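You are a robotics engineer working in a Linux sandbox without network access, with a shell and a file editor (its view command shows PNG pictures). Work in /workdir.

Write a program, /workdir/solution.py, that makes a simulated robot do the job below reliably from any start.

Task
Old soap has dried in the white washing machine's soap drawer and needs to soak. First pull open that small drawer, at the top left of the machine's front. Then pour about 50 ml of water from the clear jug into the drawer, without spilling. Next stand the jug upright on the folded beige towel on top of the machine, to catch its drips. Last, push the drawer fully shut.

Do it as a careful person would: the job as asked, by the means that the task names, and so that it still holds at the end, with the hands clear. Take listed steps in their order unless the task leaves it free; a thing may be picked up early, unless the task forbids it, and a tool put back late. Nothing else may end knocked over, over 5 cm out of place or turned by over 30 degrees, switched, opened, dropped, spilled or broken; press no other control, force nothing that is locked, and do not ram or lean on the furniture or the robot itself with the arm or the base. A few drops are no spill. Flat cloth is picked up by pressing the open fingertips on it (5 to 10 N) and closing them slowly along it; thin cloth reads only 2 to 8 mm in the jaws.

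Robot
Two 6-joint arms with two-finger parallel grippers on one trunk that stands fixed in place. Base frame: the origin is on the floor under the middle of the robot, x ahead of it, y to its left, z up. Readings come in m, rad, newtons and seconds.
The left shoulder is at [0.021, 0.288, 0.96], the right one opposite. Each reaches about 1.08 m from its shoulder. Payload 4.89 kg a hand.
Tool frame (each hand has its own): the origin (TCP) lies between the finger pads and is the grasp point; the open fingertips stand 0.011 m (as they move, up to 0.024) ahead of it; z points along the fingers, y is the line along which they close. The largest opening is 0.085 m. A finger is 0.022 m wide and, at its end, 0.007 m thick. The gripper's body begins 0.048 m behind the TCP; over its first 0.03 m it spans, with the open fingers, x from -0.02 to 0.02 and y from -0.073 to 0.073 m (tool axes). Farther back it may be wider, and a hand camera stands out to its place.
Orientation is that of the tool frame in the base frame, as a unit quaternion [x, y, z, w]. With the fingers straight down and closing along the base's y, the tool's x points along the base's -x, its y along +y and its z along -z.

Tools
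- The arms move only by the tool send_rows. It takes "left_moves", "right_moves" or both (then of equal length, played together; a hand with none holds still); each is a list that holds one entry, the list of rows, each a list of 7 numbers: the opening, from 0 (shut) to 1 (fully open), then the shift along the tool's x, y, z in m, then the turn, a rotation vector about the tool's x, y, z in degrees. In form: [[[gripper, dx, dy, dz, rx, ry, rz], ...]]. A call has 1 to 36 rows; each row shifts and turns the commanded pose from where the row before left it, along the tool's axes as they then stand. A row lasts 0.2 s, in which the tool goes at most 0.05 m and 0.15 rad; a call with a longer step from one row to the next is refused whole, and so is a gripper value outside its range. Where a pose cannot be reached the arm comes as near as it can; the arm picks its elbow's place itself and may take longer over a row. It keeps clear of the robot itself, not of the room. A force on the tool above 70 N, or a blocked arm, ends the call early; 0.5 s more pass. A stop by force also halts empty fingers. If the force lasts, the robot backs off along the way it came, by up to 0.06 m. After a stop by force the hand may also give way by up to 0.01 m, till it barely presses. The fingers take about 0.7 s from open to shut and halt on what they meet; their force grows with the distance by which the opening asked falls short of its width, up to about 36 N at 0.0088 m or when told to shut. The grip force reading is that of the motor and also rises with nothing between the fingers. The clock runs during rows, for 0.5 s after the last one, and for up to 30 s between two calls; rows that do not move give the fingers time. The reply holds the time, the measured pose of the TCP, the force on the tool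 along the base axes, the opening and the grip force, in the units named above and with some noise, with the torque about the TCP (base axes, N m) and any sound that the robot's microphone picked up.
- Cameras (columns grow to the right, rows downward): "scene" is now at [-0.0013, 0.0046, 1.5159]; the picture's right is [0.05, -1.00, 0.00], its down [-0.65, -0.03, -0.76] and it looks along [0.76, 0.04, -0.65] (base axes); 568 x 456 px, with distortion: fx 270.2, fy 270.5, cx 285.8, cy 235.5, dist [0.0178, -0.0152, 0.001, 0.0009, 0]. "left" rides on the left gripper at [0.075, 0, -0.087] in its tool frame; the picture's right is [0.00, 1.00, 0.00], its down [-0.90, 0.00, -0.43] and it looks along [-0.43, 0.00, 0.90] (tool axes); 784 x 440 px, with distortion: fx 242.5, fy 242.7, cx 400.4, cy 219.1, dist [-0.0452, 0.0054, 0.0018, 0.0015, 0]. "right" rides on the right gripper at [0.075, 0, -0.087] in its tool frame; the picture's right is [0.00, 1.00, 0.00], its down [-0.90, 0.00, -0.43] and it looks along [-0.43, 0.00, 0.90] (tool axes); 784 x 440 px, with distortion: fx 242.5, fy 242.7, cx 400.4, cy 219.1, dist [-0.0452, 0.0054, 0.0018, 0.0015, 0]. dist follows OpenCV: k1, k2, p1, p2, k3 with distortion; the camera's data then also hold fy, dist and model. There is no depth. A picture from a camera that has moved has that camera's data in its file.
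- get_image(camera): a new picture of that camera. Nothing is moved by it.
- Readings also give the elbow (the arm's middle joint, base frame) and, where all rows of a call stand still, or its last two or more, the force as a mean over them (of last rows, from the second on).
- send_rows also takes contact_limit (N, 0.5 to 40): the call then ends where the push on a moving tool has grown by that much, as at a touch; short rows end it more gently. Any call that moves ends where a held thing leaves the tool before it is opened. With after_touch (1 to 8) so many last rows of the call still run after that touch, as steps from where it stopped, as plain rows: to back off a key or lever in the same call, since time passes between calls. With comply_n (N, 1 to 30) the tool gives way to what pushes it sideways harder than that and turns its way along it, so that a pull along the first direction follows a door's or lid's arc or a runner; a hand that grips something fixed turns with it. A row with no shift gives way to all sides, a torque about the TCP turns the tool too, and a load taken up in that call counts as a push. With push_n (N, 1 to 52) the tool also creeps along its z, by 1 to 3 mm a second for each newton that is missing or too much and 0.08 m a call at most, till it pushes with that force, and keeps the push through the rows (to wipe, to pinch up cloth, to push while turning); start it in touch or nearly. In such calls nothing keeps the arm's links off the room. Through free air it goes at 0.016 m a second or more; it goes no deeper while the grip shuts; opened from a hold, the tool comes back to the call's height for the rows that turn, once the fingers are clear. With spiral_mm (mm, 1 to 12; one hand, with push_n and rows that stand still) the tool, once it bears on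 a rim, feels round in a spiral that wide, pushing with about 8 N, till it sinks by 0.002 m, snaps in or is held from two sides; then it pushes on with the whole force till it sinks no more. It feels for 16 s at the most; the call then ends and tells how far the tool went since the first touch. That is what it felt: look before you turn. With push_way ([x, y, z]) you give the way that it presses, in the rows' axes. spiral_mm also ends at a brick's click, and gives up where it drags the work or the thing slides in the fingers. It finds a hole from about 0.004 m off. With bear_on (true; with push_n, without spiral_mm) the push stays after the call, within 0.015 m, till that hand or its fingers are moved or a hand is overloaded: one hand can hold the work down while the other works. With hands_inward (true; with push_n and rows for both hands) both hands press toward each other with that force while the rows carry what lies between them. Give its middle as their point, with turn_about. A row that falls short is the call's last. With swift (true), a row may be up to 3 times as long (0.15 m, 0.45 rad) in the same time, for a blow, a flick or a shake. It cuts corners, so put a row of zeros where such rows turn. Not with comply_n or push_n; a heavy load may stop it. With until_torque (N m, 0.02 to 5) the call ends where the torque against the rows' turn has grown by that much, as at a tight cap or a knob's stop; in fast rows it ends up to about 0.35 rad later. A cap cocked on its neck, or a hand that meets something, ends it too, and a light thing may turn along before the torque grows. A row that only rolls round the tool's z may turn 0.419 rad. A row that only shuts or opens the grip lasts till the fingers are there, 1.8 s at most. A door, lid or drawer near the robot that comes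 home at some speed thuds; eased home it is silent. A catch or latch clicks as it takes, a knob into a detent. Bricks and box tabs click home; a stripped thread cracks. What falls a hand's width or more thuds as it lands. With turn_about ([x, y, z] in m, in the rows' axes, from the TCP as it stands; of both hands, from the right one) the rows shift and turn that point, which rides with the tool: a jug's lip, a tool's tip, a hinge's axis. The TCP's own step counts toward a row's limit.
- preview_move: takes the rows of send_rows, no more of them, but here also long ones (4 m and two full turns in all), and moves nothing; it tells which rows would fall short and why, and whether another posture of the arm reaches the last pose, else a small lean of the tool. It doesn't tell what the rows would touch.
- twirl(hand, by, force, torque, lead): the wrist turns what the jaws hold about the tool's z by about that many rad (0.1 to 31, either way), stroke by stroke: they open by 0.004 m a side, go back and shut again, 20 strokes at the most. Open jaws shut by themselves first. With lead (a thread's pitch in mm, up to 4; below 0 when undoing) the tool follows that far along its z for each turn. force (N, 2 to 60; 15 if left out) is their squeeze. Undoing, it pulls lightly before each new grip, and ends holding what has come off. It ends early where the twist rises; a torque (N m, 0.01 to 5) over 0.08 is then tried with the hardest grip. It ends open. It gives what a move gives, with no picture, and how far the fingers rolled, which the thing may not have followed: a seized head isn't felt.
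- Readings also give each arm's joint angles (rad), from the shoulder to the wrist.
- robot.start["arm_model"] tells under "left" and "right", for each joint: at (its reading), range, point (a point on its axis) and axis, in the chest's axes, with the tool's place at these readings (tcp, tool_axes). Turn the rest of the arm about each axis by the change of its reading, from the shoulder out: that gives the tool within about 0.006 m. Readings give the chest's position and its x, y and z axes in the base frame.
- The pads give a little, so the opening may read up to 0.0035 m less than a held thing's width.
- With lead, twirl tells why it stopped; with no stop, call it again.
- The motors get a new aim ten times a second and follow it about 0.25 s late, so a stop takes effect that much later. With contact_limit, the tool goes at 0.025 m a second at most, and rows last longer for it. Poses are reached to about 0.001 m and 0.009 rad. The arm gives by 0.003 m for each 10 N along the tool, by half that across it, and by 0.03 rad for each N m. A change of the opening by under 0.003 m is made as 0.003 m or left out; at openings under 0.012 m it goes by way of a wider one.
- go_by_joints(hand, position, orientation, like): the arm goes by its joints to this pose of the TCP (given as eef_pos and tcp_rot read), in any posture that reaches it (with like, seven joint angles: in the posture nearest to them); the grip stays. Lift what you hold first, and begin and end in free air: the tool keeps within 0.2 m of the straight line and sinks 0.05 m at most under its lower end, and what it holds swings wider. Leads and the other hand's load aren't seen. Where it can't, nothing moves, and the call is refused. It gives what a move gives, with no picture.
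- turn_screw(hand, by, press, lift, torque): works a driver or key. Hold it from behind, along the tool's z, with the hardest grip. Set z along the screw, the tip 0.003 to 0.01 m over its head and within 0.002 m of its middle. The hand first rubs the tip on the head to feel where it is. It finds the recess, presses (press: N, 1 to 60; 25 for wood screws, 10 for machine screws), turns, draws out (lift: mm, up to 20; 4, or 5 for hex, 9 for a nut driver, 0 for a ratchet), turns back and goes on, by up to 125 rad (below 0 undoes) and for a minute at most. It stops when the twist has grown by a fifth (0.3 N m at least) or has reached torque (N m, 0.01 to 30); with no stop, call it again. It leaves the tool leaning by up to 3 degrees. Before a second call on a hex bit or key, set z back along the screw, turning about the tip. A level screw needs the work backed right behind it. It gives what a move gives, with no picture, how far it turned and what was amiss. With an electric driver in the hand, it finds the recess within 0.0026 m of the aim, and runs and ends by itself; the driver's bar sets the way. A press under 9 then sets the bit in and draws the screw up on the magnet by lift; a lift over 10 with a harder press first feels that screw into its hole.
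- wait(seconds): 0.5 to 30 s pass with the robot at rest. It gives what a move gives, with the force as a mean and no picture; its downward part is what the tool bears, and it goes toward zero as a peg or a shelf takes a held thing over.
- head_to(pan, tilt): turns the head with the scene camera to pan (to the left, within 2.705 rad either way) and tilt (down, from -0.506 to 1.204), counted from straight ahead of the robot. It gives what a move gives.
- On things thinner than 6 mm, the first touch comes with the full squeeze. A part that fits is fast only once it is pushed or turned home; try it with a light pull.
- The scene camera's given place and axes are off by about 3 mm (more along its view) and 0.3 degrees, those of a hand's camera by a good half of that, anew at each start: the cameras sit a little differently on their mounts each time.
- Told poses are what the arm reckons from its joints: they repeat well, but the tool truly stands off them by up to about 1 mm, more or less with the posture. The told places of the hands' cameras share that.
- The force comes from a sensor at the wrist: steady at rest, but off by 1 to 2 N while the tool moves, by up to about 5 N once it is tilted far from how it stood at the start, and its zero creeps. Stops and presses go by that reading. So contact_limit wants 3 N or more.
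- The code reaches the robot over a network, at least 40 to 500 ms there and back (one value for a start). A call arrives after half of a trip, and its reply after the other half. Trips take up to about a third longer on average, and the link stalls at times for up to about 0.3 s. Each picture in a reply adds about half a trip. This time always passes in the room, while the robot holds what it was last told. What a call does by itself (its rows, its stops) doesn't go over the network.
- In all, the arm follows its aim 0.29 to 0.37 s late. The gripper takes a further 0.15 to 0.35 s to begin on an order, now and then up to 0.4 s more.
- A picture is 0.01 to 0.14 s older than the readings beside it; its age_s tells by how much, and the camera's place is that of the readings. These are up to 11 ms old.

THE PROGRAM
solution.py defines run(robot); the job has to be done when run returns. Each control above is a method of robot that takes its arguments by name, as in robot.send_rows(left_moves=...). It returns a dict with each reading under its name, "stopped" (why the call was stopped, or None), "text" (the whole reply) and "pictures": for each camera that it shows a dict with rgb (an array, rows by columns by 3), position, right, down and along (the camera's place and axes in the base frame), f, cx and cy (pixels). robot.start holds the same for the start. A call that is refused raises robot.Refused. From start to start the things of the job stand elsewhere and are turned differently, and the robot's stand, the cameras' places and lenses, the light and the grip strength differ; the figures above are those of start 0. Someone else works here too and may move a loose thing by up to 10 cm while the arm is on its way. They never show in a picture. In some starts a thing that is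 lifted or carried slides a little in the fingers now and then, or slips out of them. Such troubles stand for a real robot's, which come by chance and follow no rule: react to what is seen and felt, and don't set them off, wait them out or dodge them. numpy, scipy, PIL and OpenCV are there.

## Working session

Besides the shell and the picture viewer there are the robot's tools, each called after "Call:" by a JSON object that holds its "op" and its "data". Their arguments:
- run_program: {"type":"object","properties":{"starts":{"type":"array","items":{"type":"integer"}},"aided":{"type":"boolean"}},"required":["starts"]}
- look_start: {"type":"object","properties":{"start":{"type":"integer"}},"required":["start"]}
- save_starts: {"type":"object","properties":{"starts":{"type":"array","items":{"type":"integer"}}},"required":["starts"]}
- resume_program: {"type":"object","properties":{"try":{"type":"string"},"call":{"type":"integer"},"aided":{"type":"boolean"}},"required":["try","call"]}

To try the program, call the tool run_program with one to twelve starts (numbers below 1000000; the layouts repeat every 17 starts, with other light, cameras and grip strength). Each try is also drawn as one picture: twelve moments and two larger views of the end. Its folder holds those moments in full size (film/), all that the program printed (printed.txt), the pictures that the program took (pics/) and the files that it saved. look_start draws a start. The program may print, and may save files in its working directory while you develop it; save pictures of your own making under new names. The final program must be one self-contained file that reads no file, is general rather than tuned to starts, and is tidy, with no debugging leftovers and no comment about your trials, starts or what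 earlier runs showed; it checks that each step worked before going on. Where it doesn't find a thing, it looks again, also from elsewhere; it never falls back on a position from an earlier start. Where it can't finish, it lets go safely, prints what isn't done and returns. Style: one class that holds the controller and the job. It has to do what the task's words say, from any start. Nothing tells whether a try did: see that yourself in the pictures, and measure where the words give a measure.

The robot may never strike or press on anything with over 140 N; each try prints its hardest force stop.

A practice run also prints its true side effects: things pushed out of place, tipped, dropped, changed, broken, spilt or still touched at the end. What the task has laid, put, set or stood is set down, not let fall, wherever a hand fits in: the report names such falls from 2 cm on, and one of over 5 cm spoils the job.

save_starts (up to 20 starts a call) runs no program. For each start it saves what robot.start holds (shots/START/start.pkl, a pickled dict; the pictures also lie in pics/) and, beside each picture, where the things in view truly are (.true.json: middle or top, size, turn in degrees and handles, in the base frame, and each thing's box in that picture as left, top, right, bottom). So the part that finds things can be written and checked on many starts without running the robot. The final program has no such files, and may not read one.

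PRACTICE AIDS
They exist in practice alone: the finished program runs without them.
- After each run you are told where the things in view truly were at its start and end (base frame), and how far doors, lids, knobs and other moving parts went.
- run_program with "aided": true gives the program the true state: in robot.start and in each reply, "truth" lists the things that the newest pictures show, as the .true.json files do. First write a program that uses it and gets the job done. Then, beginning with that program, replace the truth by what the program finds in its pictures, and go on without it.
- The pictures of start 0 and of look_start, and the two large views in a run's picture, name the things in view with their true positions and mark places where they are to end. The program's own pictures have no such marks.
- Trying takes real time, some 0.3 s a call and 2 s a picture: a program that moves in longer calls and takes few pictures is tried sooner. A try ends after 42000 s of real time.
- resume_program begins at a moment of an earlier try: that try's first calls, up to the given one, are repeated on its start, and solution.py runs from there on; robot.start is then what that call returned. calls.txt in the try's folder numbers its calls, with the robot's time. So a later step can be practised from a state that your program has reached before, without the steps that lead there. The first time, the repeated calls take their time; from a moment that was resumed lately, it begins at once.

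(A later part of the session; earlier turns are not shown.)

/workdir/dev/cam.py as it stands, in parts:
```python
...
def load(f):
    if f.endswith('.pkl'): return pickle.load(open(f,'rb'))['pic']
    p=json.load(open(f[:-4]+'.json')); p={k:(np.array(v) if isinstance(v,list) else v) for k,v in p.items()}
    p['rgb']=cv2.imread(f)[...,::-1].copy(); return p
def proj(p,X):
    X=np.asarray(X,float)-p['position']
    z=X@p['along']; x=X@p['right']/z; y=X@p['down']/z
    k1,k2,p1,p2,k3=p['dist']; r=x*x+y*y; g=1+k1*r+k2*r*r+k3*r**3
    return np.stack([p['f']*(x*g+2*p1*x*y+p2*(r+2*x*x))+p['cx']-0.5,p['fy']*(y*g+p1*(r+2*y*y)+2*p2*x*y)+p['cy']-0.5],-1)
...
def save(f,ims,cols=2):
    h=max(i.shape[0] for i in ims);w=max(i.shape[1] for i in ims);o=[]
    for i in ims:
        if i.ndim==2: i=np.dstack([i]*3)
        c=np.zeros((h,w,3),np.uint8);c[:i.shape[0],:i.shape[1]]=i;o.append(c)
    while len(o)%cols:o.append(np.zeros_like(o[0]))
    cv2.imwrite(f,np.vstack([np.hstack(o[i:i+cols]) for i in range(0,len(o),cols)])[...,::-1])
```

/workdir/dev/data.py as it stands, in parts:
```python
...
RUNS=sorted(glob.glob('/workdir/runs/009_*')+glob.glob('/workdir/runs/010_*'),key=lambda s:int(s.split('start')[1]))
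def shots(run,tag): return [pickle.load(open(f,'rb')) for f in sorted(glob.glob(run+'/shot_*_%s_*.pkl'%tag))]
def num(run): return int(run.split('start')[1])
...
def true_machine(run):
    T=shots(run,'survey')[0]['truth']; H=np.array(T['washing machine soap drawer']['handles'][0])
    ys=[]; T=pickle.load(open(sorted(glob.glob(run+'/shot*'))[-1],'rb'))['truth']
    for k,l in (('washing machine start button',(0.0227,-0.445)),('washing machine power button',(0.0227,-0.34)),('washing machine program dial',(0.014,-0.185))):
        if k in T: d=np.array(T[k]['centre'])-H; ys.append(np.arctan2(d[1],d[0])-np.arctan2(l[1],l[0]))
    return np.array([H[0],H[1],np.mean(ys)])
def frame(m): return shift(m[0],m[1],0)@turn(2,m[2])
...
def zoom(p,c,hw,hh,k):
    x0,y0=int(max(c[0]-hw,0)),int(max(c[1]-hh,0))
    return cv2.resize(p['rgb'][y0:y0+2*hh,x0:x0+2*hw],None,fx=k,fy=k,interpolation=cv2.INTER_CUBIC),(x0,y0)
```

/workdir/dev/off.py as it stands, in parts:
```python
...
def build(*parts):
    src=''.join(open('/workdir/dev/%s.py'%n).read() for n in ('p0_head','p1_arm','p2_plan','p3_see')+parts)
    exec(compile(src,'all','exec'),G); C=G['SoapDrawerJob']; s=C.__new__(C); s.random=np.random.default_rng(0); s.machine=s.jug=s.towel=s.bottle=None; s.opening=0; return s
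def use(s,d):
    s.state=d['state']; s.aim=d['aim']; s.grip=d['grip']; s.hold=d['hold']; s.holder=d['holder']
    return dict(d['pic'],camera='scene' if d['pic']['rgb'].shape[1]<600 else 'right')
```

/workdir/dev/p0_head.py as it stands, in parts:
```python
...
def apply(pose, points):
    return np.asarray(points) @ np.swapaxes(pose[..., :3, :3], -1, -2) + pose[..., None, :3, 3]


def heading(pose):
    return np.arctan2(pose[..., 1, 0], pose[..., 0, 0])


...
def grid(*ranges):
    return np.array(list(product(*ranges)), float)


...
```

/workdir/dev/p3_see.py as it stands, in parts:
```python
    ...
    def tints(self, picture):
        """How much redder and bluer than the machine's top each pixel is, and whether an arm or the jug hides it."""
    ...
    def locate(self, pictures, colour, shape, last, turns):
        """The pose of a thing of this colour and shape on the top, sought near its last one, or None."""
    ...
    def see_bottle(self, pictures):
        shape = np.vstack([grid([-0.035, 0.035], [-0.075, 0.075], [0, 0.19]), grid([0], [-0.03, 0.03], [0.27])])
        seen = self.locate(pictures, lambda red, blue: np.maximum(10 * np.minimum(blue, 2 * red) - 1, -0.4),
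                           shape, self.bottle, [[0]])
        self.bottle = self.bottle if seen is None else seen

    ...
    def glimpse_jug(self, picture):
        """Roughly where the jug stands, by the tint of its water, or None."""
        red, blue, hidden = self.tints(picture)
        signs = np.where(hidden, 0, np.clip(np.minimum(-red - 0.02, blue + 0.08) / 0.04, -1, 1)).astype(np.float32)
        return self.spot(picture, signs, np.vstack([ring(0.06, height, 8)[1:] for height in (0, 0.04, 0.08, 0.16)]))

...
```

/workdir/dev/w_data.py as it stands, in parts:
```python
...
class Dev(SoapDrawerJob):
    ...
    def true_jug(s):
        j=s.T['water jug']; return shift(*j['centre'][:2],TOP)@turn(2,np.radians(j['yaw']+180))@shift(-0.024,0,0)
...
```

```bash
cd /workdir/dev && cat p5_job.py
```

```text
    # ---- Looking around ----

    def rest(self):
        for hand in SIDE:
            self.travel(hand, self.rest_pose(hand))

    def get_ready(self):
        for hand in SIDE:
            rest = self.rest_pose(hand)
            self.slide(hand, shift(0, 0, rest[2, 3] - self.aim[hand][2, 3]) @ self.aim[hand], rest)
        self.find_machine()
        self.survey()

    def views_of_top(self):
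        yield self.look("scene")
        for across in (-0.05, -0.25):
            self.grip["right"] = 1.0
            self.travel("right", self.machine @ self.viewpoint([0.22, across, TOP], 0.48, 60, 0))
            yield self.look("right")

    def survey(self):
        for picture in self.views_of_top():
            self.jug = self.towel = self.bottle = None
            self.jug = self.glimpse_jug(picture)
            self.see_bottle([picture])
            if self.see_towel([picture]) and self.jug is not None:
                return
        raise RuntimeError("the jug or the towel is not to be seen on the machine")

    def find_jug(self):
        for attempt in range(4):
            pictures, poses = [], []
            for bearing in ((50, -5), (35, 10))[attempt % 2]:
                picture = self.look_at("right", self.jug[:3, 3] + 0.08 * Z, bearing)
                pose, score = (None, 0) if picture is None else self.fit_jug(picture, self.jug, 0.12)
                if score > 0.5:
                    pictures.append(picture)
                    poses.append(pose)
                    self.jug = self.standing(pose)
            if len(poses) >= (2 if attempt < 2 else 1) and norm((poses[0] - poses[-1])[:3, 3]) < 0.015:
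                self.jug = shift(self.jug[:3, 3]) @ turn(2, self.fit_handle(pictures, poses))
                return
            if not poses:
                self.rest()
                self.survey()
        raise RuntimeError("the jug is not to be seen standing on the machine")

    def jug_still_there(self, hand):
        pose, score = self.fit_jug(self.look(hand), self.jug, 0.016)
        moved = norm((pose - self.jug)[:2, 3])
        if score > 0.45:
            self.jug = self.standing(pose)
        return score > 0.45 and moved < 0.011

    # ---- The drawer ----

    def depth(self):
        """How far the right hand's TCP has come along the drawer's way, from the grip of the shut drawer."""
        return (inv(self.machine) @ self.measured("right"))[0, 3]

    def view_drawer(self):
        self.grip["right"] = 1.0
        self.travel("right", self.machine @ self.viewpoint([-0.06, -0.03, 0.82], 0.3, 58, 0))
        return self.look("right")

    def inspect_drawer(self):
        seen = self.seen_opening(self.view_drawer())
        if abs(seen - self.opening) > 0.012:
            self.opening = seen

    def pull_by_grip(self):
        """Pinches the drawer's grip and draws it out as far as the trunk leaves room for the wrist."""
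        level = pointing(2, 15) @ turn(2, -np.pi / 2)
        before = self.machine @ shift(-self.opening - 0.04, 0, 0.7545) @ level
        inward = self.machine[:3, 0]
        self.grip["right"] = 0.55
        self.travel("right", before)
        if not self.slide("right", shift(0.06 * inward) @ before, contact_limit=4):
            self.slide("right", before)
            return
        if not self.felt and abs(self.depth()) < 0.012:
            self.machine, self.felt = self.machine @ shift(self.depth(), 0, 0), True
        self.opening = max(0.0, -self.depth())
        self.slide("right", shift(-0.004 * inward) @ self.aim["right"])
        self.set_grip("right", 0)
        if 0.015 < self.state["right_width"] < 0.035:
            wrist = (self.aim["right"] @ shift(0, 0, -0.242))[0, 3]
            pull = np.clip(wrist - 0.252, 0.02, 0.085)
            self.slide("right", shift(-pull * inward) @ self.aim["right"], stride=0.01)
            self.opening += pull
        self.set_grip("right", 0.55)
        clear = shift(-0.028 * inward) @ self.aim["right"]
        self.slide("right", clear, shift(0.1 * Z) @ clear, shift(0.15 * Z) @ clear @ turn(0, -0.3))

    def pull_by_wall(self):
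        """Hooks the shut fingers behind the drawer's front and draws it the rest of the way."""
        def at(opening, height):
            return self.machine @ shift(0.057 - opening, 0.039, height) @ pointing(85)

        self.grip["right"] = 0
        self.travel("right", at(self.opening - 0.01, 0.92))
        self.slide("right", at(self.opening - 0.01, 0.87))
        if not self.slide("right", at(self.opening - 0.01, 0.818), contact_limit=5):
            self.slide("right", at(DRAWER_OUT, 0.818), stride=0.01)
            self.slide("right", at(DRAWER_OUT - 0.012, 0.818))
            self.opening = DRAWER_OUT
        self.slide("right", shift(0.1 * Z) @ self.aim["right"])

    def open_drawer(self):
        self.refine_machine(self.view_drawer())
        for _ in range(6):
            if self.opening < 0.06:
                self.pull_by_grip()
            else:
                self.pull_by_wall()
            self.inspect_drawer()
            if self.opening > DRAWER_OUT - 0.015:
                return
        raise RuntimeError("the drawer does not come out")

    def shut_drawer(self):
        """Eases the drawer in, so that its water stays inside, and presses it past its catch."""
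        def at(depth):
            return self.machine @ shift(depth, 0, 0.806) @ pointing(60)

        for _ in range(3):
            self.grip["right"] = 0
            self.travel("right", shift(0.06 * Z) @ at(-self.opening - 0.03))
            self.slide("right", at(-self.opening - 0.03), at(-self.opening - 0.004), stride=0.02)
            self.slide("right", at(-0.01), stride=0.008, eased=True)
            for force in (10, 20, 30, 40):
                self.slide("right", at(0.025), stride=0.0015, contact_limit=force)
                home = self.depth() > SHUT_DEPTH
                self.slide("right", at(-0.005), stride=0.005)
                if home:
                    break
            self.opening = 0.0
            self.slide("right", at(-0.05), shift(0.06 * Z) @ at(-0.06))
            self.inspect_drawer()
            if home and self.opening == 0:
                return
        raise RuntimeError("the drawer does not go home")

    # ---- Holding the jug ----

    def held_jug(self):
        return self.aim[self.holder] @ inv(self.hold)

    def weight(self, hand):
        self.state = self.robot.wait(seconds=0.5)
        return -self.state[hand + "_mean force"][2]

    def hangs(self):
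        return self.weight(self.holder) - self.empty_weight > 2.5 and self.state[self.holder + "_width"] > 0.0015

    def check_hold(self):
        """Corrects the hold for what the jug has slid in the fingers. Gives the picture that shows it."""
        picture = self.look(self.holder)
        pose, score, _ = self.fit_hold(picture)
        if score > 0.38:
            self.hold = inv(pose) @ self.aim[self.holder]
        return picture

    def firmly_held(self):
        return self.hold[2, 3] < JUG_HEIGHT - 0.009 and abs(self.hold[2, 1]) < 0.2

    def take(self, hand, hold):
        """Pinches the jug and lifts it a little. Tells whether it hangs in the hand."""
        self.grip[hand] = 0.45
        self.travel(hand, self.jug @ hold @ shift(0, 0, -0.075))
        if not self.jug_still_there(hand):
            return False
        self.slide(hand, self.jug @ hold @ shift(0, 0, -0.06))
        if self.slide(hand, self.jug @ hold, contact_limit=3.5) or not self.jug_still_there(hand):
            self.withdraw(hand)
            return False
        self.slide(hand, self.jug @ hold)
        self.empty_weight = self.weight(hand)
        self.set_grip(hand, 0)
        self.holder, self.hold = hand, hold
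        self.slide(hand, shift(LIFT * Z) @ self.aim[hand], stride=0.006)
        if not self.hangs():
            self.set_down()
            return False
        self.check_hold()
        return True

    def withdraw(self, hand):
        self.slide(hand, self.aim[hand] @ shift(0, 0, -0.075), stride=0.02)

    def release(self):
        hand, self.jug = self.holder, self.standing(self.held_jug())
        self.holder = self.hold = None
        self.set_grip(hand, 0.45)
        self.withdraw(hand)

    def set_down(self):
        """Lowers the jug till what is under it bears its weight, and lets go."""
        hand = self.holder
        drop = (self.held_jug() - self.standing(self.held_jug()))[2, 3]
        lowest = shift(-(drop + 0.02) * Z) @ self.aim[hand]
        if self.weight(hand) - self.empty_weight > 1.2:
            self.slide(hand, lowest, stride=0.0025, contact_limit=3)
        while self.weight(hand) - self.empty_weight > 1.2 and self.aim[hand][2, 3] > lowest[2, 3] - 0.05:
            self.slide(hand, shift(-0.002 * Z) @ self.aim[hand])
        self.release()

    def could_stand(self):
        """Whether the whole foot of the held jug is over the bare top or over the towel."""
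        foot = apply(self.standing(self.held_jug()), ring(0.04, 0, 8))
        on_top = np.all(np.abs(apply(inv(self.machine), foot)[:, :2] - [0.3, -0.19]) < [0.275, 0.3])
        on_towel = np.all(np.abs(apply(inv(self.towel), foot)[:, :2]) < [0.12, 0.09], 1)
        return on_towel.all() or on_top and not on_towel.any()

    def after_slip(self):
        """The jug's weight has left the hand: lets go of it, unless it can be lifted off an unsafe place."""
        hand = self.holder
        if not self.could_stand():
            for _ in range(3):
                self.set_grip(hand, 0)
                if self.state[hand + "_grasp_force"] > 12:
                    break
            if self.state[hand + "_width"] > 0.0015:
                self.hold = shift(0, 0, LIFT) @ self.hold
                self.slide(hand, shift(LIFT * Z) @ self.aim[hand], stride=0.006)
                if self.hangs():
                    return
        self.release()

    def carry(self, plan):
        """Carries the jug along the route that plan gives. Returns a picture on arrival, None if the jug got away."""
        for _ in range(5):
            poses = plan()
            if poses is None:
                return None
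            stopped = self.slide(self.holder, *poses, stride=0.015, spin=0.09, contact_limit=3.5)
            if not self.hangs():
                self.after_slip()
                stopped = True
            if not self.holder:
                return None
            picture = self.check_hold()
            if not stopped:
                return picture
            self.see_towel([picture, self.look("scene")])
        raise RuntimeError("something is in the jug's way")

    def carry_to(self, spots):
        return self.carry(lambda: self.landing_route(self.holder, self.hold, self.held_jug(), spots()))

    def put_aside(self):
        """Stands a held jug at the front of the top, or where it is if there is no way there."""
        if self.holder:
            self.carry_to(self.near_spots)
        if self.holder:
            if not self.could_stand():
                raise RuntimeError("there is no clear way for the jug")
            self.set_down()

    def fetch(self):
        """Brings a jug that stands too far off for the right hand to the front of the machine."""
        self.rest()
        hand, hold = self.plan_fetch()
        self.take(hand, hold)
        self.put_aside()
        self.travel(hand, self.rest_pose(hand))

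    def pick_up(self, to_pour):
        for _ in range(6):
            self.find_jug()
            hold = self.plan_pinch(to_pour)
            if hold is None:
                self.fetch()
            elif self.take("right", hold):
                return
        raise RuntimeError("the jug could not be picked up")

    # ---- Pouring ----

    def bring_over_drawer(self):
        """Ends with the jug upright and firmly held over the drawer; gives the direction to pour in."""
        def plan():
            swing, room = self.best_swing(self.hold)
            if room < 0.004 or not self.firmly_held():
                return None
            return self.carry_route("right", self.hold, self.held_jug(), self.pouring(self.hold, swing, 0))

        for _ in range(8):
            if not self.holder:
                self.pick_up(True)
            swing, room = self.best_swing(self.hold)
            miss = inv(self.held_jug()) @ self.pouring(self.hold, swing, 0) - np.eye(4)
            if room >= 0.004 and self.firmly_held() and norm(miss[:3, 3]) < 0.008 and norm(miss[:3, :3]) < 0.1:
                return swing
            if self.carry(plan) is None:
                self.put_aside()
        raise RuntimeError("the jug could not be brought over the drawer")

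    def gauge(self):
        """Millilitres in the held jug, once three pictures agree on its level."""
        levels = []
        for _ in range(8):
            self.state = self.robot.wait(seconds=0.5)
            pose, score, level = self.fit_hold(self.look("right"))
            if score > 0.38:
                self.hold = inv(pose) @ self.aim["right"]
                levels.append(level)
            if len(levels) >= 3 and np.ptp(levels[-3:]) < 0.0007:
                return self.volume(np.mean(levels[-3:]))
        if len(levels) < 3:
            raise RuntimeError("the water's level cannot be read")
        return self.volume(np.median(levels))

    def tip(self, swing, brimming, peak):
        """Tips the jug briefly to peak degrees; just short of brimming it looks how the jug sags in the fingers."""
        def eased(start, end, count):
            return start + (end - start) * (1 - np.cos(np.linspace(0, np.pi, count + 1)[1:])) / 2

        def tilt(hold, angles):
            return self.play("right", self.pouring(hold, swing, np.asarray(angles)) @ hold)

        pause = brimming - 8
        stopped = tilt(self.hold, eased(0, pause, 18))
        if not stopped:
            pose, score, _ = self.fit_hold(self.look("right"), upright=False)
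            hold = inv(pose) @ self.aim["right"] if score > 0.38 else self.hold
            stopped = tilt(hold, [*eased(pause, peak, 7), *[peak] * 5, *eased(2 * peak, 0, 44)[22:]])
        if stopped:
            lean = np.degrees(np.arccos(self.held_jug()[2, 2]))
            tilt(self.hold, eased(lean, 0, 20))
        if not self.hangs():
            self.release()
            raise RuntimeError("the jug slipped out of the fingers while it was tipped")

    def pour(self):
        swing = self.bring_over_drawer()
        full = left = self.gauge()
        excess = EXCESS
        for _ in range(4):
            peak = self.brimming_tilt(full - DOSE) + excess
            self.tip(swing, self.brimming_tilt(left), peak)
            left = self.gauge()
            if full - left > DOSE - 10:
                print(f"Poured about {full - left:.0f} ml.")
                return
            excess = peak - self.brimming_tilt(left)
            swing = self.bring_over_drawer()
        raise RuntimeError(f"only about {full - left:.0f} ml came out")

    # ---- The towel ----

    def hover_over_towel(self):
        """Carries the jug over the middle of the towel, following it if it was moved. Tells whether it got there."""
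        for _ in range(4):
            picture = self.carry_to(self.towel_spots)
            if picture is None:
                return False
            aimed = self.towel
            if not self.see_towel([picture, self.look("scene")]):
                return False
            if norm((self.towel - aimed)[:2, 3]) < 0.012:
                return True
        return False

    def stands_on_towel(self):
        self.find_jug()
        self.rest()
        seen = self.see_towel([self.look("scene")])
        return seen and np.all(np.abs((inv(self.towel) @ self.jug)[:2, 3]) < [0.05, 0.038])

    def stand_on_towel(self):
        for _ in range(4):
            if not self.holder:
                self.pick_up(False)
            if self.hover_over_towel():
                self.set_down()
            else:
                self.put_aside()
            if self.stands_on_towel():
                return
        raise RuntimeError("the jug does not come to stand on the towel")

    # ---- The job ----

    def let_go(self):
        try:
            self.put_aside()
            if self.machine is not None:
                self.rest()
        except (RuntimeError, self.robot.Refused) as trouble:
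            print(f"The hands could not be brought clear: {trouble}.")

    def run(self):
        steps = [("finding the things", self.get_ready), ("opening the drawer", self.open_drawer),
                 ("pouring the water", self.pour), ("standing the jug on the towel", self.stand_on_towel),
                 ("shutting the drawer", self.shut_drawer)]
        for index, (_, step) in enumerate(steps):
            try:
                step()
            except (RuntimeError, self.robot.Refused) as trouble:
                print(f"Not done: {', '.join(name for name, _ in steps[index:])}; {trouble}.")
                break
        self.let_go()
```

```bash
cd /workdir/dev && for f in w_data.py off.py data.py t3.py t_plan.py t_plan2.py fake.py show.py; do echo "=== $f"; cat $f; done; ls ../runs; ls ../shots | head -40
```

```text
=== w_data.py

import pickle, time
np.set_printoptions(precision=4, suppress=True, linewidth=200)
class Dev(SoapDrawerJob):
    def __init__(s, robot):
        super().__init__(robot); s.T={}; s.n=0; s.tag=''; s.t0=time.time(); s.note(robot.start)
    def note(s, rep):
        for t in rep.get('truth') or []: s.T[t['name']]=t
    def play(s, hand, poses, **kw):
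        try: r=super().play(hand, poses, **kw)
        finally:
            st=s.state; print('  %s t%.1f w%.0f n%d'%(hand,st['time'],time.time()-s.t0,len(poses)), s.in_machine(hand) if s.machine is not None else '', 'F',st[hand+'_contact_force'],'w',st[hand+'_width'],kw,(st['stopped'] or '')[:70],[l for l in st['text'].split('\n') if 'ound' in l] or '')
        return r
    def look(s, camera):
        rep=s.robot.get_image(camera=camera); s.note(rep); s.n+=1; p=rep['pictures'][camera]
        pickle.dump(dict(pic=p,truth=dict(s.T),state={k:v for k,v in s.state.items() if k!='pictures'},aim=dict(s.aim),grip=dict(s.grip),hold=s.hold,holder=s.holder,machine=s.machine,opening=s.opening,jug=s.jug,towel=s.towel,bottle=s.bottle),open('shot_%02d_%s_%s.pkl'%(s.n,s.tag,camera),'wb'))
        return p
    def true_jug(s):
        j=s.T['water jug']; return shift(*j['centre'][:2],TOP)@turn(2,np.radians(j['yaw']+180))@shift(-0.024,0,0)
    def true_towel(s):
        t=s.T['folded hand towel']; return shift(*t['centre'][:2],TOP)@turn(2,np.radians(t['yaw']))
    def survey(s):
        for h in SIDE: s.slide(h,shift(0,0,1.28-s.aim[h][2,3])@s.aim[h],s.rest_pose(h))
        s.tag='survey'; p=s.look('scene'); print(list(s.T))
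        dr=s.T['washing machine soap drawer']; ax=np.array(dr['axis']); s.machine=shift(*dr['handles'][0][:2],0)@turn(2,np.arctan2(-ax[1],-ax[0]))
        s.jug=s.true_jug(); s.towel=s.true_towel()
        rgb=p['rgb'].astype(float); m=(rgb[...,2]>1.5*rgb[...,1]+8)&(rgb[...,0]>1.15*rgb[...,1]+4)
        v,u=np.nonzero(m); d=np.array(p['along'])+(np.median(u)-p['cx'])/p['f']*np.array(p['right'])+(np.median(v)-p['cy'])/p['f']*np.array(p['down'])
        o=apply(inv(s.machine),[p['position']])[0]; d=s.machine[:3,:3].T@d; s.bottle=s.machine@shift(0.41,(o+d*(0.38-o[0])/d[0])[1],TOP)
        s.inspect_drawer()
    def inspect_drawer(s):
        s.tag='drawer'; s.grip['right']=1
        s.travel('right',s.machine@s.viewpoint([-0.06,-0.03,0.82],0.3,58,0)); s.look('right')
        s.opening=s.T['washing machine soap drawer']['now']; print('opening',s.opening)
    def find_jug(s):
        s.tag='jug'; s.jug=s.true_jug(); c=s.jug[:3,3]+0.08*Z
        for b in (50,-5): s.look_at('right',c,b)
        s.jug=s.true_jug()
    def jug_still_there(s,hand):
        s.tag='near'; s.look(hand); j=s.true_jug(); moved=norm(j[:3,3]-s.jug[:3,3]); s.jug=j; print('moved',moved); return moved<0.01
    def check_hold(s):
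        s.tag='held'; s.look(s.holder); print(s.T['water jug'], 'weight',s.weight(s.holder)-s.empty_weight, 'believed',s.held_jug()[:3,3])
    def find_towel(s):
        s.tag='towel'; s.look('scene'); s.towel=s.true_towel()
    def check_stand(s):
        s.tag='stand'; s.look('right'); s.look_at('right',s.jug[:3,3]+0.1*Z,10); print(s.T['water jug'],s.T['folded hand towel'])
def run(robot):
    d=Dev(robot); d.run(); d.tag='end'; d.look('scene'); print('.'*1500)
=== off.py
from data import *
import time
G={}
def build(*parts):
    src=''.join(open('/workdir/dev/%s.py'%n).read() for n in ('p0_head','p1_arm','p2_plan','p3_see')+parts)
    exec(compile(src,'all','exec'),G); C=G['SoapDrawerJob']; s=C.__new__(C); s.random=np.random.default_rng(0); s.machine=s.jug=s.towel=s.bottle=None; s.opening=0; return s
def use(s,d):
    s.state=d['state']; s.aim=d['aim']; s.grip=d['grip']; s.hold=d['hold']; s.holder=d['holder']
    return dict(d['pic'],camera='scene' if d['pic']['rgb'].shape[1]<600 else 'right')
=== data.py
import glob,pickle,sys,re
sys.path.insert(0,'/workdir/dev')
from cam import *; from vis import *
exec(open('/workdir/dev/p0_head.py').read().split('class SoapDrawerJob')[0])
RUNS=sorted(glob.glob('/workdir/runs/009_*')+glob.glob('/workdir/runs/010_*'),key=lambda s:int(s.split('start')[1]))
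def shots(run,tag): return [pickle.load(open(f,'rb')) for f in sorted(glob.glob(run+'/shot_*_%s_*.pkl'%tag))]
def num(run): return int(run.split('start')[1])
def draw(im,p,pts,col=(255,0,0),k=1,o=(0,0),dots=False):
    uv=(proj(p,pts)-o+0.5)*k-0.5
    if dots:
        for q in uv: cv2.circle(im,tuple((q*16).astype(int).tolist()),12,col,-1,cv2.LINE_AA,4)
    else: cv2.polylines(im,[(uv*16).astype(np.int32)],False,col,1,cv2.LINE_AA,4)
def true_machine(run):
    T=shots(run,'survey')[0]['truth']; H=np.array(T['washing machine soap drawer']['handles'][0])
    ys=[]; T=pickle.load(open(sorted(glob.glob(run+'/shot*'))[-1],'rb'))['truth']
    for k,l in (('washing machine start button',(0.0227,-0.445)),('washing machine power button',(0.0227,-0.34)),('washing machine program dial',(0.014,-0.185))):
        if k in T: d=np.array(T[k]['centre'])-H; ys.append(np.arctan2(d[1],d[0])-np.arctan2(l[1],l[0]))
    return np.array([H[0],H[1],np.mean(ys)])
def frame(m): return shift(m[0],m[1],0)@turn(2,m[2])
def true_jug(T,off=0.024):
    j=T['water jug']; return shift(*j['centre'][:2],j['foot_top_z'][0])@turn(2,np.radians(j['yaw']+180))@shift(-off,0,0)
def true_towel(T):
    t=T['folded hand towel']; return shift(*t['centre'][:2],TOP)@turn(2,np.radians(t['yaw']))
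def zoom(p,c,hw,hh,k):
    x0,y0=int(max(c[0]-hw,0)),int(max(c[1]-hh,0))
    return cv2.resize(p['rgb'][y0:y0+2*hh,x0:x0+2*hw],None,fx=k,fy=k,interpolation=cv2.INTER_CUBIC),(x0,y0)
=== t3.py
from off import *
s=build('p5_job'); np.set_printoptions(precision=0)
def err(A,B,m=np.pi): D=inv(B)@A; return np.array([1e3*(A-B)[0,3],1e3*(A-B)[1,3],np.degrees((heading(D)+m/2)%m-m/2)])
for r in RUNS[int(sys.argv[1])::2]:
    s.machine=M=frame(true_machine(r)); d=shots(r,'survey')[0]; p=use(s,d); T=true_towel(d['truth']); s.towel=None
    s.jug=None; s.jug=s.glimpse_jug(p); s.see_bottle([p]); b=pickle.load(open(sorted(glob.glob(r+'/shot*'))[-1],'rb'))['truth']['laundry detergent']
    s.see_towel([p]); o='%d bot %s towel %s moved:'%(num(r),1e3*(s.bottle[:2,3]-b['centre'][:2]),err(s.towel,T))
    o+=' jug %s'%err(s.jug,true_jug(d['truth']))[:2]
    if num(r)==27: continue
    for v in((0,0),(.07,0),(-.07,0),(0,.08),(0,-.08)):
        s.towel=shift(*v,0)@T; s.see_towel([use(s,shots(r,'towel')[0]),use(s,shots(r,'held')[-2])]); a=norm(err(s.towel,T)[:2])
        s.towel=shift(*v,0)@T; s.see_towel([use(s,shots(r,'held')[-1])]); o+=' %2.0f/%2.0f'%(a,norm(err(s.towel,T)[:2]))
    print(o)
=== t_plan.py
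import sys,time,pickle,types; sys.path.insert(0,'/workdir/dev')
exec(''.join(open('/workdir/dev/%s.py'%f).read() for f in('p0_head','p1_arm','p2_plan')))
from lay import *; import kin
np.set_printoptions(precision=3,suppress=True,linewidth=200)
BY=[0,0.03,-0.06,-0.11,-0.1,-0.17,0.03,-0.11,-0.11,0.05,-0.07,0.0,-0.08,-0.16,0.02,-0.12,0.04]
def setup(n):
    st=pickle.load(open('/workdir/shots/%d/start.pkl'%n,'rb')); J=SoapDrawerJob(types.SimpleNamespace(start=st))
    T=layout(n); m=mframe(T); J.machine=shift(m[0],m[1],0)@turn(2,m[2])
    j=T['water jug']; J.jug=shift(*j['centre'][:2],TOP)@turn(2,np.radians(j['yaw']+180))@shift(-0.024,0,0)
    t=T['folded hand towel']; J.towel=shift(*t['centre'][:2],TOP)@turn(2,np.radians(t['yaw']))
    J.bottle=J.machine@shift(0.41,BY[n],TOP); J.opening=0.18
    return J
def desc(J,h): return 'd%4.0f lean %3.0f side %d'%(np.degrees(np.arctan2(h[1,3],h[0,3])),np.degrees(np.arcsin(-h[2,0])),np.sign(np.cross(h[:3,3],h[:3,0])[2]))
if __name__=='__main__':
  for n in range(17):
    J=setup(n)
    if n==0:
        for h in SIDE:
            q=J.joints(h,J.aim[h]); print(q,np.delete(J.state[h+'_joint angles'],2),np.abs(J.links(h,q)[-1]-J.aim[h]).max())
        print(J.pinch(0,1,15))
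    J.aim={h:J.rest_pose(h) for h in SIDE}
    t0=time.time(); h=J.plan_pinch(True)
    if h is None:
        hand,h=J.plan_fetch(); print(n,'fetch',hand,desc(J,h),'%.1f'%(time.time()-t0))
        r=J.landing_route(hand,h,shift(0,0,0.025)@J.jug,J.near_spots()); J.jug=shift(0,0,-0.025)@r[-1]@inv(h); print('   to',(inv(J.machine)@J.jug)[:3,3],np.degrees(heading(J.jug)))
        h=J.plan_pinch(True)
    print(n,desc(J,h),J.best_swing(h),'%.1f'%(time.time()-t0),J.leeway('right',J.jug@h,skip=('jug',),grip=.45))
=== t_plan2.py
from t_plan import *
rng=np.random.default_rng(1); N=0;F=0;bad=0
for k in range(150):
    J=setup(k%17); J.aim={h:J.rest_pose(h) for h in SIDE}
    while 1:
        a=rng.uniform(0,6.28); d=rng.uniform(0,0.1); jug=shift(d*np.cos(a),d*np.sin(a),0)@J.jug@turn(2,rng.uniform(0,6.28))
        L=(inv(J.machine)@jug)[:3,3]
        if L[0]>0.075 and L[1]<0.055 and J.distance(apply(jug,J.jug_points()),('jug','machine')).min()>0.005: break
    J.jug=jug; t0=time.time(); msg=''
    try:
        h=J.plan_pinch(True)
        if h is None:
            F+=1; hand,h=J.plan_fetch(); msg='fetch '+hand
            r=J.landing_route(hand,h,shift(0,0,0.025)@J.jug,J.near_spots()); J.jug=shift(0,0,-0.025)@r[-1]@inv(h)
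            h=J.plan_pinch(True)
        if h is None: msg+=' FAIL'
    except RuntimeError as e: msg+=' FAIL '+str(e)
    if msg or time.time()-t0>3: print(k%17,jug[:2,3],L[:2],'%.0f'%np.degrees(heading(jug)),msg,'%.1f'%(time.time()-t0),flush=True)
=== fake.py
import sys,pickle,os,time; sys.path.insert(0,'/workdir/dev')
import lay
os.chdir('/tmp'); os.makedirs('fk',exist_ok=True); os.chdir('fk')
exec(open('/workdir/solution.py').read())
class Fake:
    Refused=ValueError
    def __init__(s,n):
        s.start=pickle.load(open('/workdir/shots/%d/start.pkl'%n,'rb')); s.T=lay.layout(n); s.start['truth']=list(s.T.values()); s.st=dict(s.start); s.st['stopped']=None; s.st['text']=''; s.t=0
    def send_rows(s,left_moves=None,right_moves=None,contact_limit=None):
        h='left' if left_moves else 'right'; P=shift(s.st[h+'_eef_pos']); P[:3,:3]=Rotation.from_quat(s.st[h+'_tcp_rot']).as_matrix(); s.st=dict(s.st,stopped=None)
        D=s.D; 
        for r in (left_moves or right_moves)[0]:
            assert norm(r[1:4])<=0.05 and norm(np.radians(r[4:]))<=0.15
            S=shift(r[1:4]); S[:3,:3]=Rotation.from_rotvec(r[4:],degrees=True).as_matrix(); P=P@S; s.st['time']+=0.2
            q=D.joints(h,P); assert (q>JOINT_LOW-0.15).all() and (q<JOINT_HIGH).all(),q
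            if D.machine is not None and contact_limit:
                L=(inv(D.machine)@P)[:3,3]
                if (L[2]<0.81 and L[0]>-0.001) or (D.holder and (P@inv(D.hold))[2,3]<(0.9 if D.distance(P@inv(D.hold)[:,3:].T[:,:].T if 0 else (P@inv(D.hold))[None,:3,3],('jug','machine'))[0]<0.01 else 0.85)): s.st['stopped']='as asked'; break
        s.st[h+'_eef_pos']=P[:3,3]; s.st[h+'_tcp_rot']=Rotation.from_matrix(P[:3,:3]).as_quat(); s.st[h+'_width']=0.024; s.st['time']+=0.5
        return s.st
    def wait(s,seconds):
        w=[0,0,-6 if s.D.holder and not s.st['stopped'] else 0]; return dict(s.st,**{'left_mean force':w,'right_mean force':w})
    def get_image(s,camera):
        D=s.D; s.T['washing machine soap drawer']['now']=D.opening
        if D.jug is not None: s.T['water jug'].update(centre=apply(D.jug,[[0.024,0,0.08]])[0],yaw=np.degrees(heading(D.jug))+180)
        return dict(pictures=s.start['pictures'],truth=list(s.T.values()))
import io,contextlib,traceback
for n in map(int,sys.argv[1:]):
    f=Fake(n); f.D=Dev(f); o=io.StringIO(); t0=time.time()
    try:
        with contextlib.redirect_stdout(o): f.D.run()
        print(n,'ok t%.0f cpu %.1f'%(f.st['time'],time.time()-t0))
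    except Exception: print(n,o.getvalue()[-700:],traceback.format_exc()[-900:])
=== show.py
import sys,glob; sys.path.insert(0,'/workdir/dev')
from cam import *
out=sys.argv[1]; cols=int(sys.argv[2]); ims=[]
for f in sys.argv[3:]:
    p=load(f); im=p['rgb'].copy(); cv2.putText(im,f.split('runs/')[-1],(5,15),0,0.45,(255,0,0),1); ims.append(im)
save(out,ims,cols)
002_start0
003_start0
004_start0
005_start0
006_start0
007_start0
008_start0
009_start19
009_start24
009_start29
010_start18
010_start20
010_start21
010_start22
010_start23
010_start25
010_start26
010_start27
010_start28
010_start30
010_start31
010_start32
011_start27
012_start27
0
1
10
11
12
13
14
15
16
2
3
4
5
6
7
8
9
```

```bash
cd /workdir/dev && cat > b1.py <<'E'
from off import *
s=build('p5_job'); ims=[]
for r in RUNS:
    if num(r) not in (23,18,25,30): continue
    s.machine=M=frame(true_machine(r)); d=shots(r,'survey')[0]; p=use(s,d); s.jug=None; s.bottle=None; s.towel=None
    s.jug=s.glimpse_jug(p); red,blue,hidden=s.tints(p)
    ev=np.clip(np.maximum(10*np.minimum(blue,2*red)-1,-0.4),hidden-1.0,1)
    s.see_bottle([p]); b=pickle.load(open(sorted(glob.glob(r+'/shot*'))[-1],'rb'))['truth']['laundry detergent']
    print(num(r), s.bottle[:2,3], b)
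    c=proj(p,apply(M,[[0.3,-0.15,0.9]]))[0]
    im,o=zoom(p,c,90,70,3); ims.append(im)
    q=dict(p,rgb=np.dstack([(127+127*ev).astype(np.uint8)]*3)); im,o=zoom(q,c,90,70,3); ims.append(im)
save('/tmp/b1.png',ims,4)
E
OMP_NUM_THREADS=1 python3 b1.py
```

```text
18 [0.9867 0.2095] {'name': 'laundry detergent', 'centre': [0.973, 0.208, 0.991], 'size': [0.165, 0.092, 0.283], 'yaw': -83.0, 'tilt': 0, 'foot_top_z': [0.85, 1.133], 'handles': [[0.981, 0.141, 1.013]]}
23 [1.0475 0.1812] {'name': 'laundry detergent', 'centre': [1.007, 0.175, 0.991], 'size': [0.165, 0.092, 0.283], 'yaw': -90.0, 'tilt': 0, 'foot_top_z': [0.85, 1.133], 'handles': [[1.007, 0.108, 1.013]]}
25 [ 1.0562 -0.0421] {'name': 'laundry detergent', 'centre': [1.051, -0.037, 0.991], 'size': [0.165, 0.092, 0.283], 'yaw': -95.0, 'tilt': 0, 'foot_top_z': [0.85, 1.133], 'handles': [[1.045, -0.103, 1.013]]}
30 [ 1.0095 -0.0581] {'name': 'laundry detergent', 'centre': [1.006, -0.066, 0.991], 'size': [0.165, 0.092, 0.283], 'yaw': -91.0, 'tilt': 0, 'foot_top_z': [0.85, 1.133], 'handles': [[1.005, -0.133, 1.013]]}
```

View /tmp/b1.png

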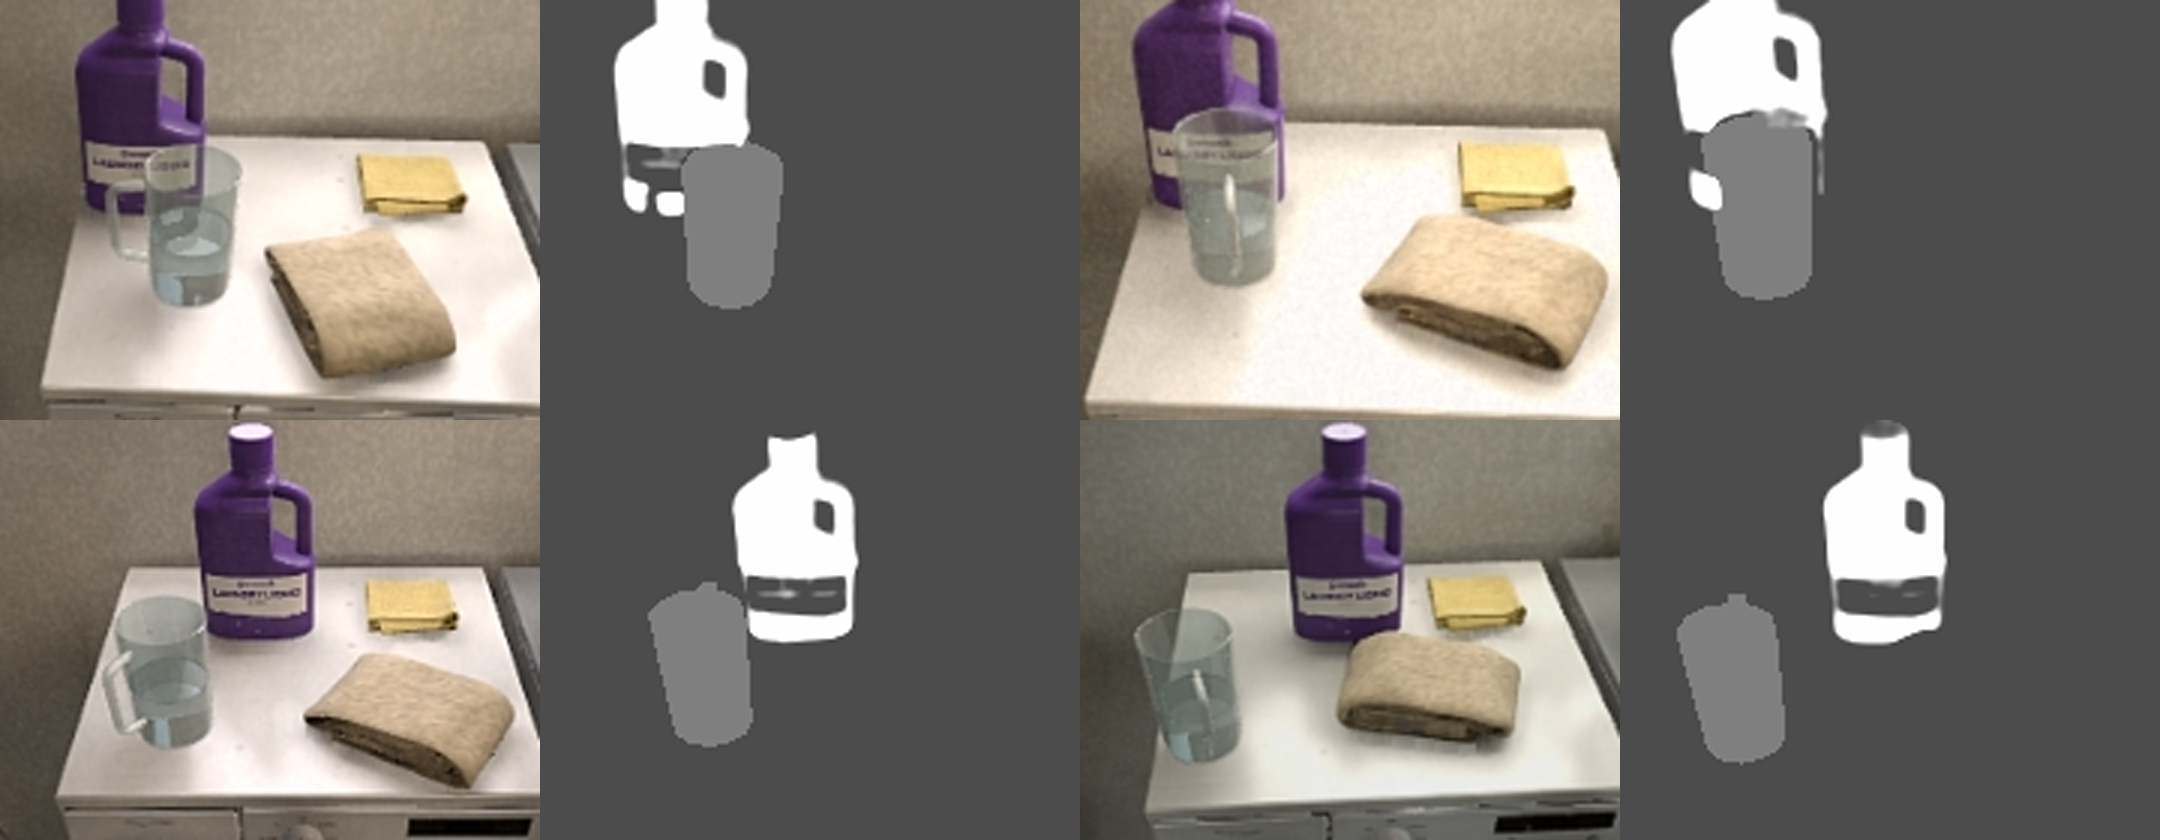

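```bash
cd /workdir/dev && cat > b2.py <<'E'
from off import *
s=build('p5_job'); np.set_printoptions(precision=0,suppress=True)
shapes=[np.vstack([grid([-0.035, 0.035], [-0.075, 0.075], [0, 0.19]), grid([0], [-0.03, 0.03], [0.27])]),
 np.vstack([grid([-0.04, 0.04], [-0.078, 0.078], [0, 0.2]), grid([-0.02,0.02], [-0.02, 0.03], [0.283])]),
 np.vstack([grid([-0.035, 0.035], [-0.075, 0.075], [0, 0.21]), grid([-0.02,0.02], [-0.03, 0.03], [0.283])])]
for r in RUNS:
    s.machine=M=frame(true_machine(r)); d=shots(r,'survey')[0]; p=use(s,d); s.jug=None; s.bottle=None; s.towel=None
    s.jug=s.glimpse_jug(p); b=pickle.load(open(sorted(glob.glob(r+'/shot*'))[-1],'rb'))['truth']['laundry detergent']
    o=''
    for sh in shapes:
        B=s.locate([p], lambda red, blue: np.maximum(10 * np.minimum(blue, 2 * red) - 1, -0.4),sh,None,[[0]])
        o+=' %12s %3.0f'%(1e3*(B[:2,3]-b['centre'][:2]),np.degrees(heading(B))-b['yaw']-90)
    print(num(r),o)
E
OMP_NUM_THREADS=1 python3 b2.py
```

```text
18     [14.  2.]  -6  [-20.  -8.]   1    [-3. -3.]  -8
19     [-1.  1.] -11  [-18.   0.]  -0  [-29.   3.]   2
20   [-12.  -6.]   1  [-22.  -5.]   1  [-31.  -5.]  -0
21     [-2. -1.]   1  [-28.   2.]   0  [-32.   2.]   1
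22       [4. 2.]  -2  [-28.  -1.]  -1  [-37.   0.]   1
23     [42.  6.]  -7    [21.  2.]   1    [12.  1.]  -1
24     [-2. -0.]  -1  [-39.  -2.]   1  [-45.  -2.]   1
25     [ 5. -7.]  -5  [-11.  -6.]  -0  [-28.  -5.]  -3
26     [70. -1.]  -6    [31. -5.]  -3    [32. -2.]  -6
27     [-2. -1.]   3  [-51.  -7.]  -0  [-55.  -7.]   2
28     [20. -2.]  -9    [-0. -4.]  -1    [-5. -3.]  -2
29     [ 2. -3.]  -1  [-26.  -5.]  -3  [-22.  -4.]   0
30     [-4.  8.]   4  [-13.   7.]  -1  [-31.  10.]   0
31       [0. 0.]  -2    [ 2. -2.]   3    [-3. -2.]  -1
32       [6. 4.]  -0  [-24.   1.]   2  [-43.  -1.]   2
```

```bash
cd /workdir/dev && sed -i 's/shift(0,0,0.025)/shift(0,0,LIFT)/; s/shift(0,0,-0.025)/shift(0,0,-LIFT)/' t_plan.py t_plan2.py && OMP_NUM_THREADS=1 python3 t_plan.py 2>&1 | tail -22
```

```text
 [ 0.966  0.    -0.259  0.   ]
 [-0.259 -0.031 -0.965  0.137]
 [ 0.     0.     0.     1.   ]]
0 d  60 lean  14 side 1 (np.int64(0), np.float64(0.022410976572125894)) 0.1 0.10188759696655583
1 d  60 lean  14 side 1 (np.int64(0), np.float64(0.0224109765721259)) 0.1 0.04960539435033669
2 d -60 lean  14 side 1 (np.int64(0), np.float64(0.022410976572125922)) 0.1 0.08324444545815285
3 d  60 lean  14 side 1 (np.int64(0), np.float64(0.0224109765721259)) 0.1 0.05786639445618206
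4 d -70 lean  14 side 1 (np.int64(0), np.float64(0.02321946655280418)) 0.1 0.07430674321774637
5 d -70 lean  14 side 1 (np.int64(0), np.float64(0.02321946655280417)) 0.1 0.06984036511148149
6 d -40 lean  24 side 1 (np.int64(0), np.float64(0.023219466552804262)) 0.1 0.023932639223438548
7 d -70 lean  14 side 1 (np.int64(0), np.float64(0.02321946655280417)) 0.1 0.0660763331746032
8 d  40 lean  14 side 1 (np.int64(0), np.float64(0.023219466552804293)) 0.1 0.04757751767522074
9 d -70 lean  24 side 1 (np.int64(0), np.float64(0.02321946655280423)) 0.1 0.04146284540443871
10 d -60 lean  24 side 1 (np.int64(0), np.float64(0.022410976572125915)) 0.1 0.04741492114300272
11 d -60 lean  24 side 1 (np.int64(0), np.float64(0.022410976572125877)) 0.1 0.04324399783137028
12 fetch left d-120 lean  24 side 1 0.1
   to [ 0.1  -0.06  0.85] -116.00000000000001
12 d -80 lean  14 side 1 (np.int64(0), np.float64(0.023219466552804262)) 0.2 0.04341026827704573
13 d -70 lean  14 side 1 (np.int64(0), np.float64(0.02321946655280416)) 0.1 0.042101972917496525
14 d  90 lean  14 side 1 (np.int64(20), np.float64(0.016442733751735467)) 0.1 0.04305651164331209
15 d  60 lean  14 side 1 (np.int64(0), np.float64(0.02241097657212587)) 0.1 0.059183989320707814
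16 d -70 lean  24 side 1 (np.int64(0), np.float64(0.02321946655280427)) 0.1 0.03594933495167393
```

```bash
cd /workdir/dev && cat > b2.py <<'E'
from off import *
s=build('p5_job'); np.set_printoptions(precision=0,suppress=True)
shapes=[np.vstack([grid([-0.035, 0.035], [-0.075, 0.075], [0, 0.19]), grid([0], [-0.03, 0.03], [0.27])]),
 np.vstack([grid([-0.04, 0.04], [-0.076, 0.076], [0, 0.19]), grid([0], [-0.025, 0.03], [0.28])])]
col=lambda red, blue: np.maximum(10 * np.minimum(blue, 2 * red) - 1, -0.4)
for r in RUNS[int(sys.argv[1])::2]:
    s.machine=M=frame(true_machine(r)); d=shots(r,'survey')[0]; b=pickle.load(open(sorted(glob.glob(r+'/shot*'))[-1],'rb'))['truth']['laundry detergent']
    o=''
    for sh in shapes:
        p=use(s,d); s.jug=None; s.bottle=None; s.towel=None; s.jug=s.glimpse_jug(p)
        B=s.locate([p], col,sh,None,[[0]])
        o+=' | %12s %3.0f'%(1e3*(B[:2,3]-b['centre'][:2]),np.degrees(heading(B))-b['yaw']-90)
        ps=[use(s,e) for e in shots(r,'jug')[:2]]; s.jug=true_jug(d['truth']); t0=time.time()
        B=s.locate(ps, col,sh,B,[[0]])
        o+=' %12s %3.0f %.1f'%(1e3*(B[:2,3]-b['centre'][:2]),np.degrees(heading(B))-b['yaw']-90,time.time()-t0) if B is not None else ' none'
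    print(num(r),o)
E
export OMP_NUM_THREADS=1; python3 b2.py 0 > /tmp/o0 & python3 b2.py 1 > /tmp/o1; wait; cat /tmp/o0 /tmp/o1
```

```text
18  |    [14.  2.]  -6    [ 3. -3.]  -8 0.2 |    [ 4. -2.]  -4    [ 9. -3.]  -6 0.2
20  |  [-12.  -6.]   0    [-3.  1.]   2 0.2 |    [-8. -4.]   1    [ 4. -0.]  -2 0.2
22  |      [3. 3.]   1    [-3.  1.]   7 0.2 |      [2. 2.]  -2      [2. 1.]   1 0.2
24  |    [-4.  0.]  -1    [-4.  0.]   5 0.2 |    [-4.  1.]   1    [-1.  1.]   2 0.2
26  |    [81.  1.] -12    [-2. -3.] -11 0.2 |    [48. -2.]  -6    [ 3. -3.] -13 0.2
28  |    [12. -2.]  -7    [-3. -4.] -13 0.2 |    [12. -2.]  -4    [ 3. -5.]  -7 0.2
30  |    [-6.  7.]   0    [-4.  1.]   4 0.2 |    [-1.  8.]   2    [ 1. -2.]   4 0.2
32  |      [7. 4.]   1    [-1. -1.]  -3 0.2 |      [1. 3.]  -3    [ 4. -0.]  -2 0.2
19  |    [-0.  1.]  -0    [ 0. -4.]  -9 0.2 |    [-1. -0.]  -3    [-1. -0.] -14 0.2
21  |    [-2. -1.]   1    [-2. -0.]   6 0.2 |    [-1.  1.]   1    [ 4. -1.]   3 0.2
23  |    [44.  7.]  -2    [-0. -2.]  -9 0.2 |    [31.  3.]  -3    [ 7. -2.]  -6 0.2
25  |    [ 5. -5.]  -2    [-2. -2.]   3 0.2 |    [ 2. -7.]  -3    [ 3. -3.]  -2 0.2
27  |    [-0. -1.]   3    [ 4. -2.]  -2 0.2 |    [-3. -2.]   3    [10. -1.]   3 0.2
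29  |    [-1. -3.]  10    [-9. -0.]  13 0.2 |    [-1. -3.]  -2    [ 1. -1.]  -9 0.2
31  |      [5. 1.]  -4    [-3. -5.]  -0 0.2 |      [6. 1.]   0    [ 3. -2.]   2 0.2
```

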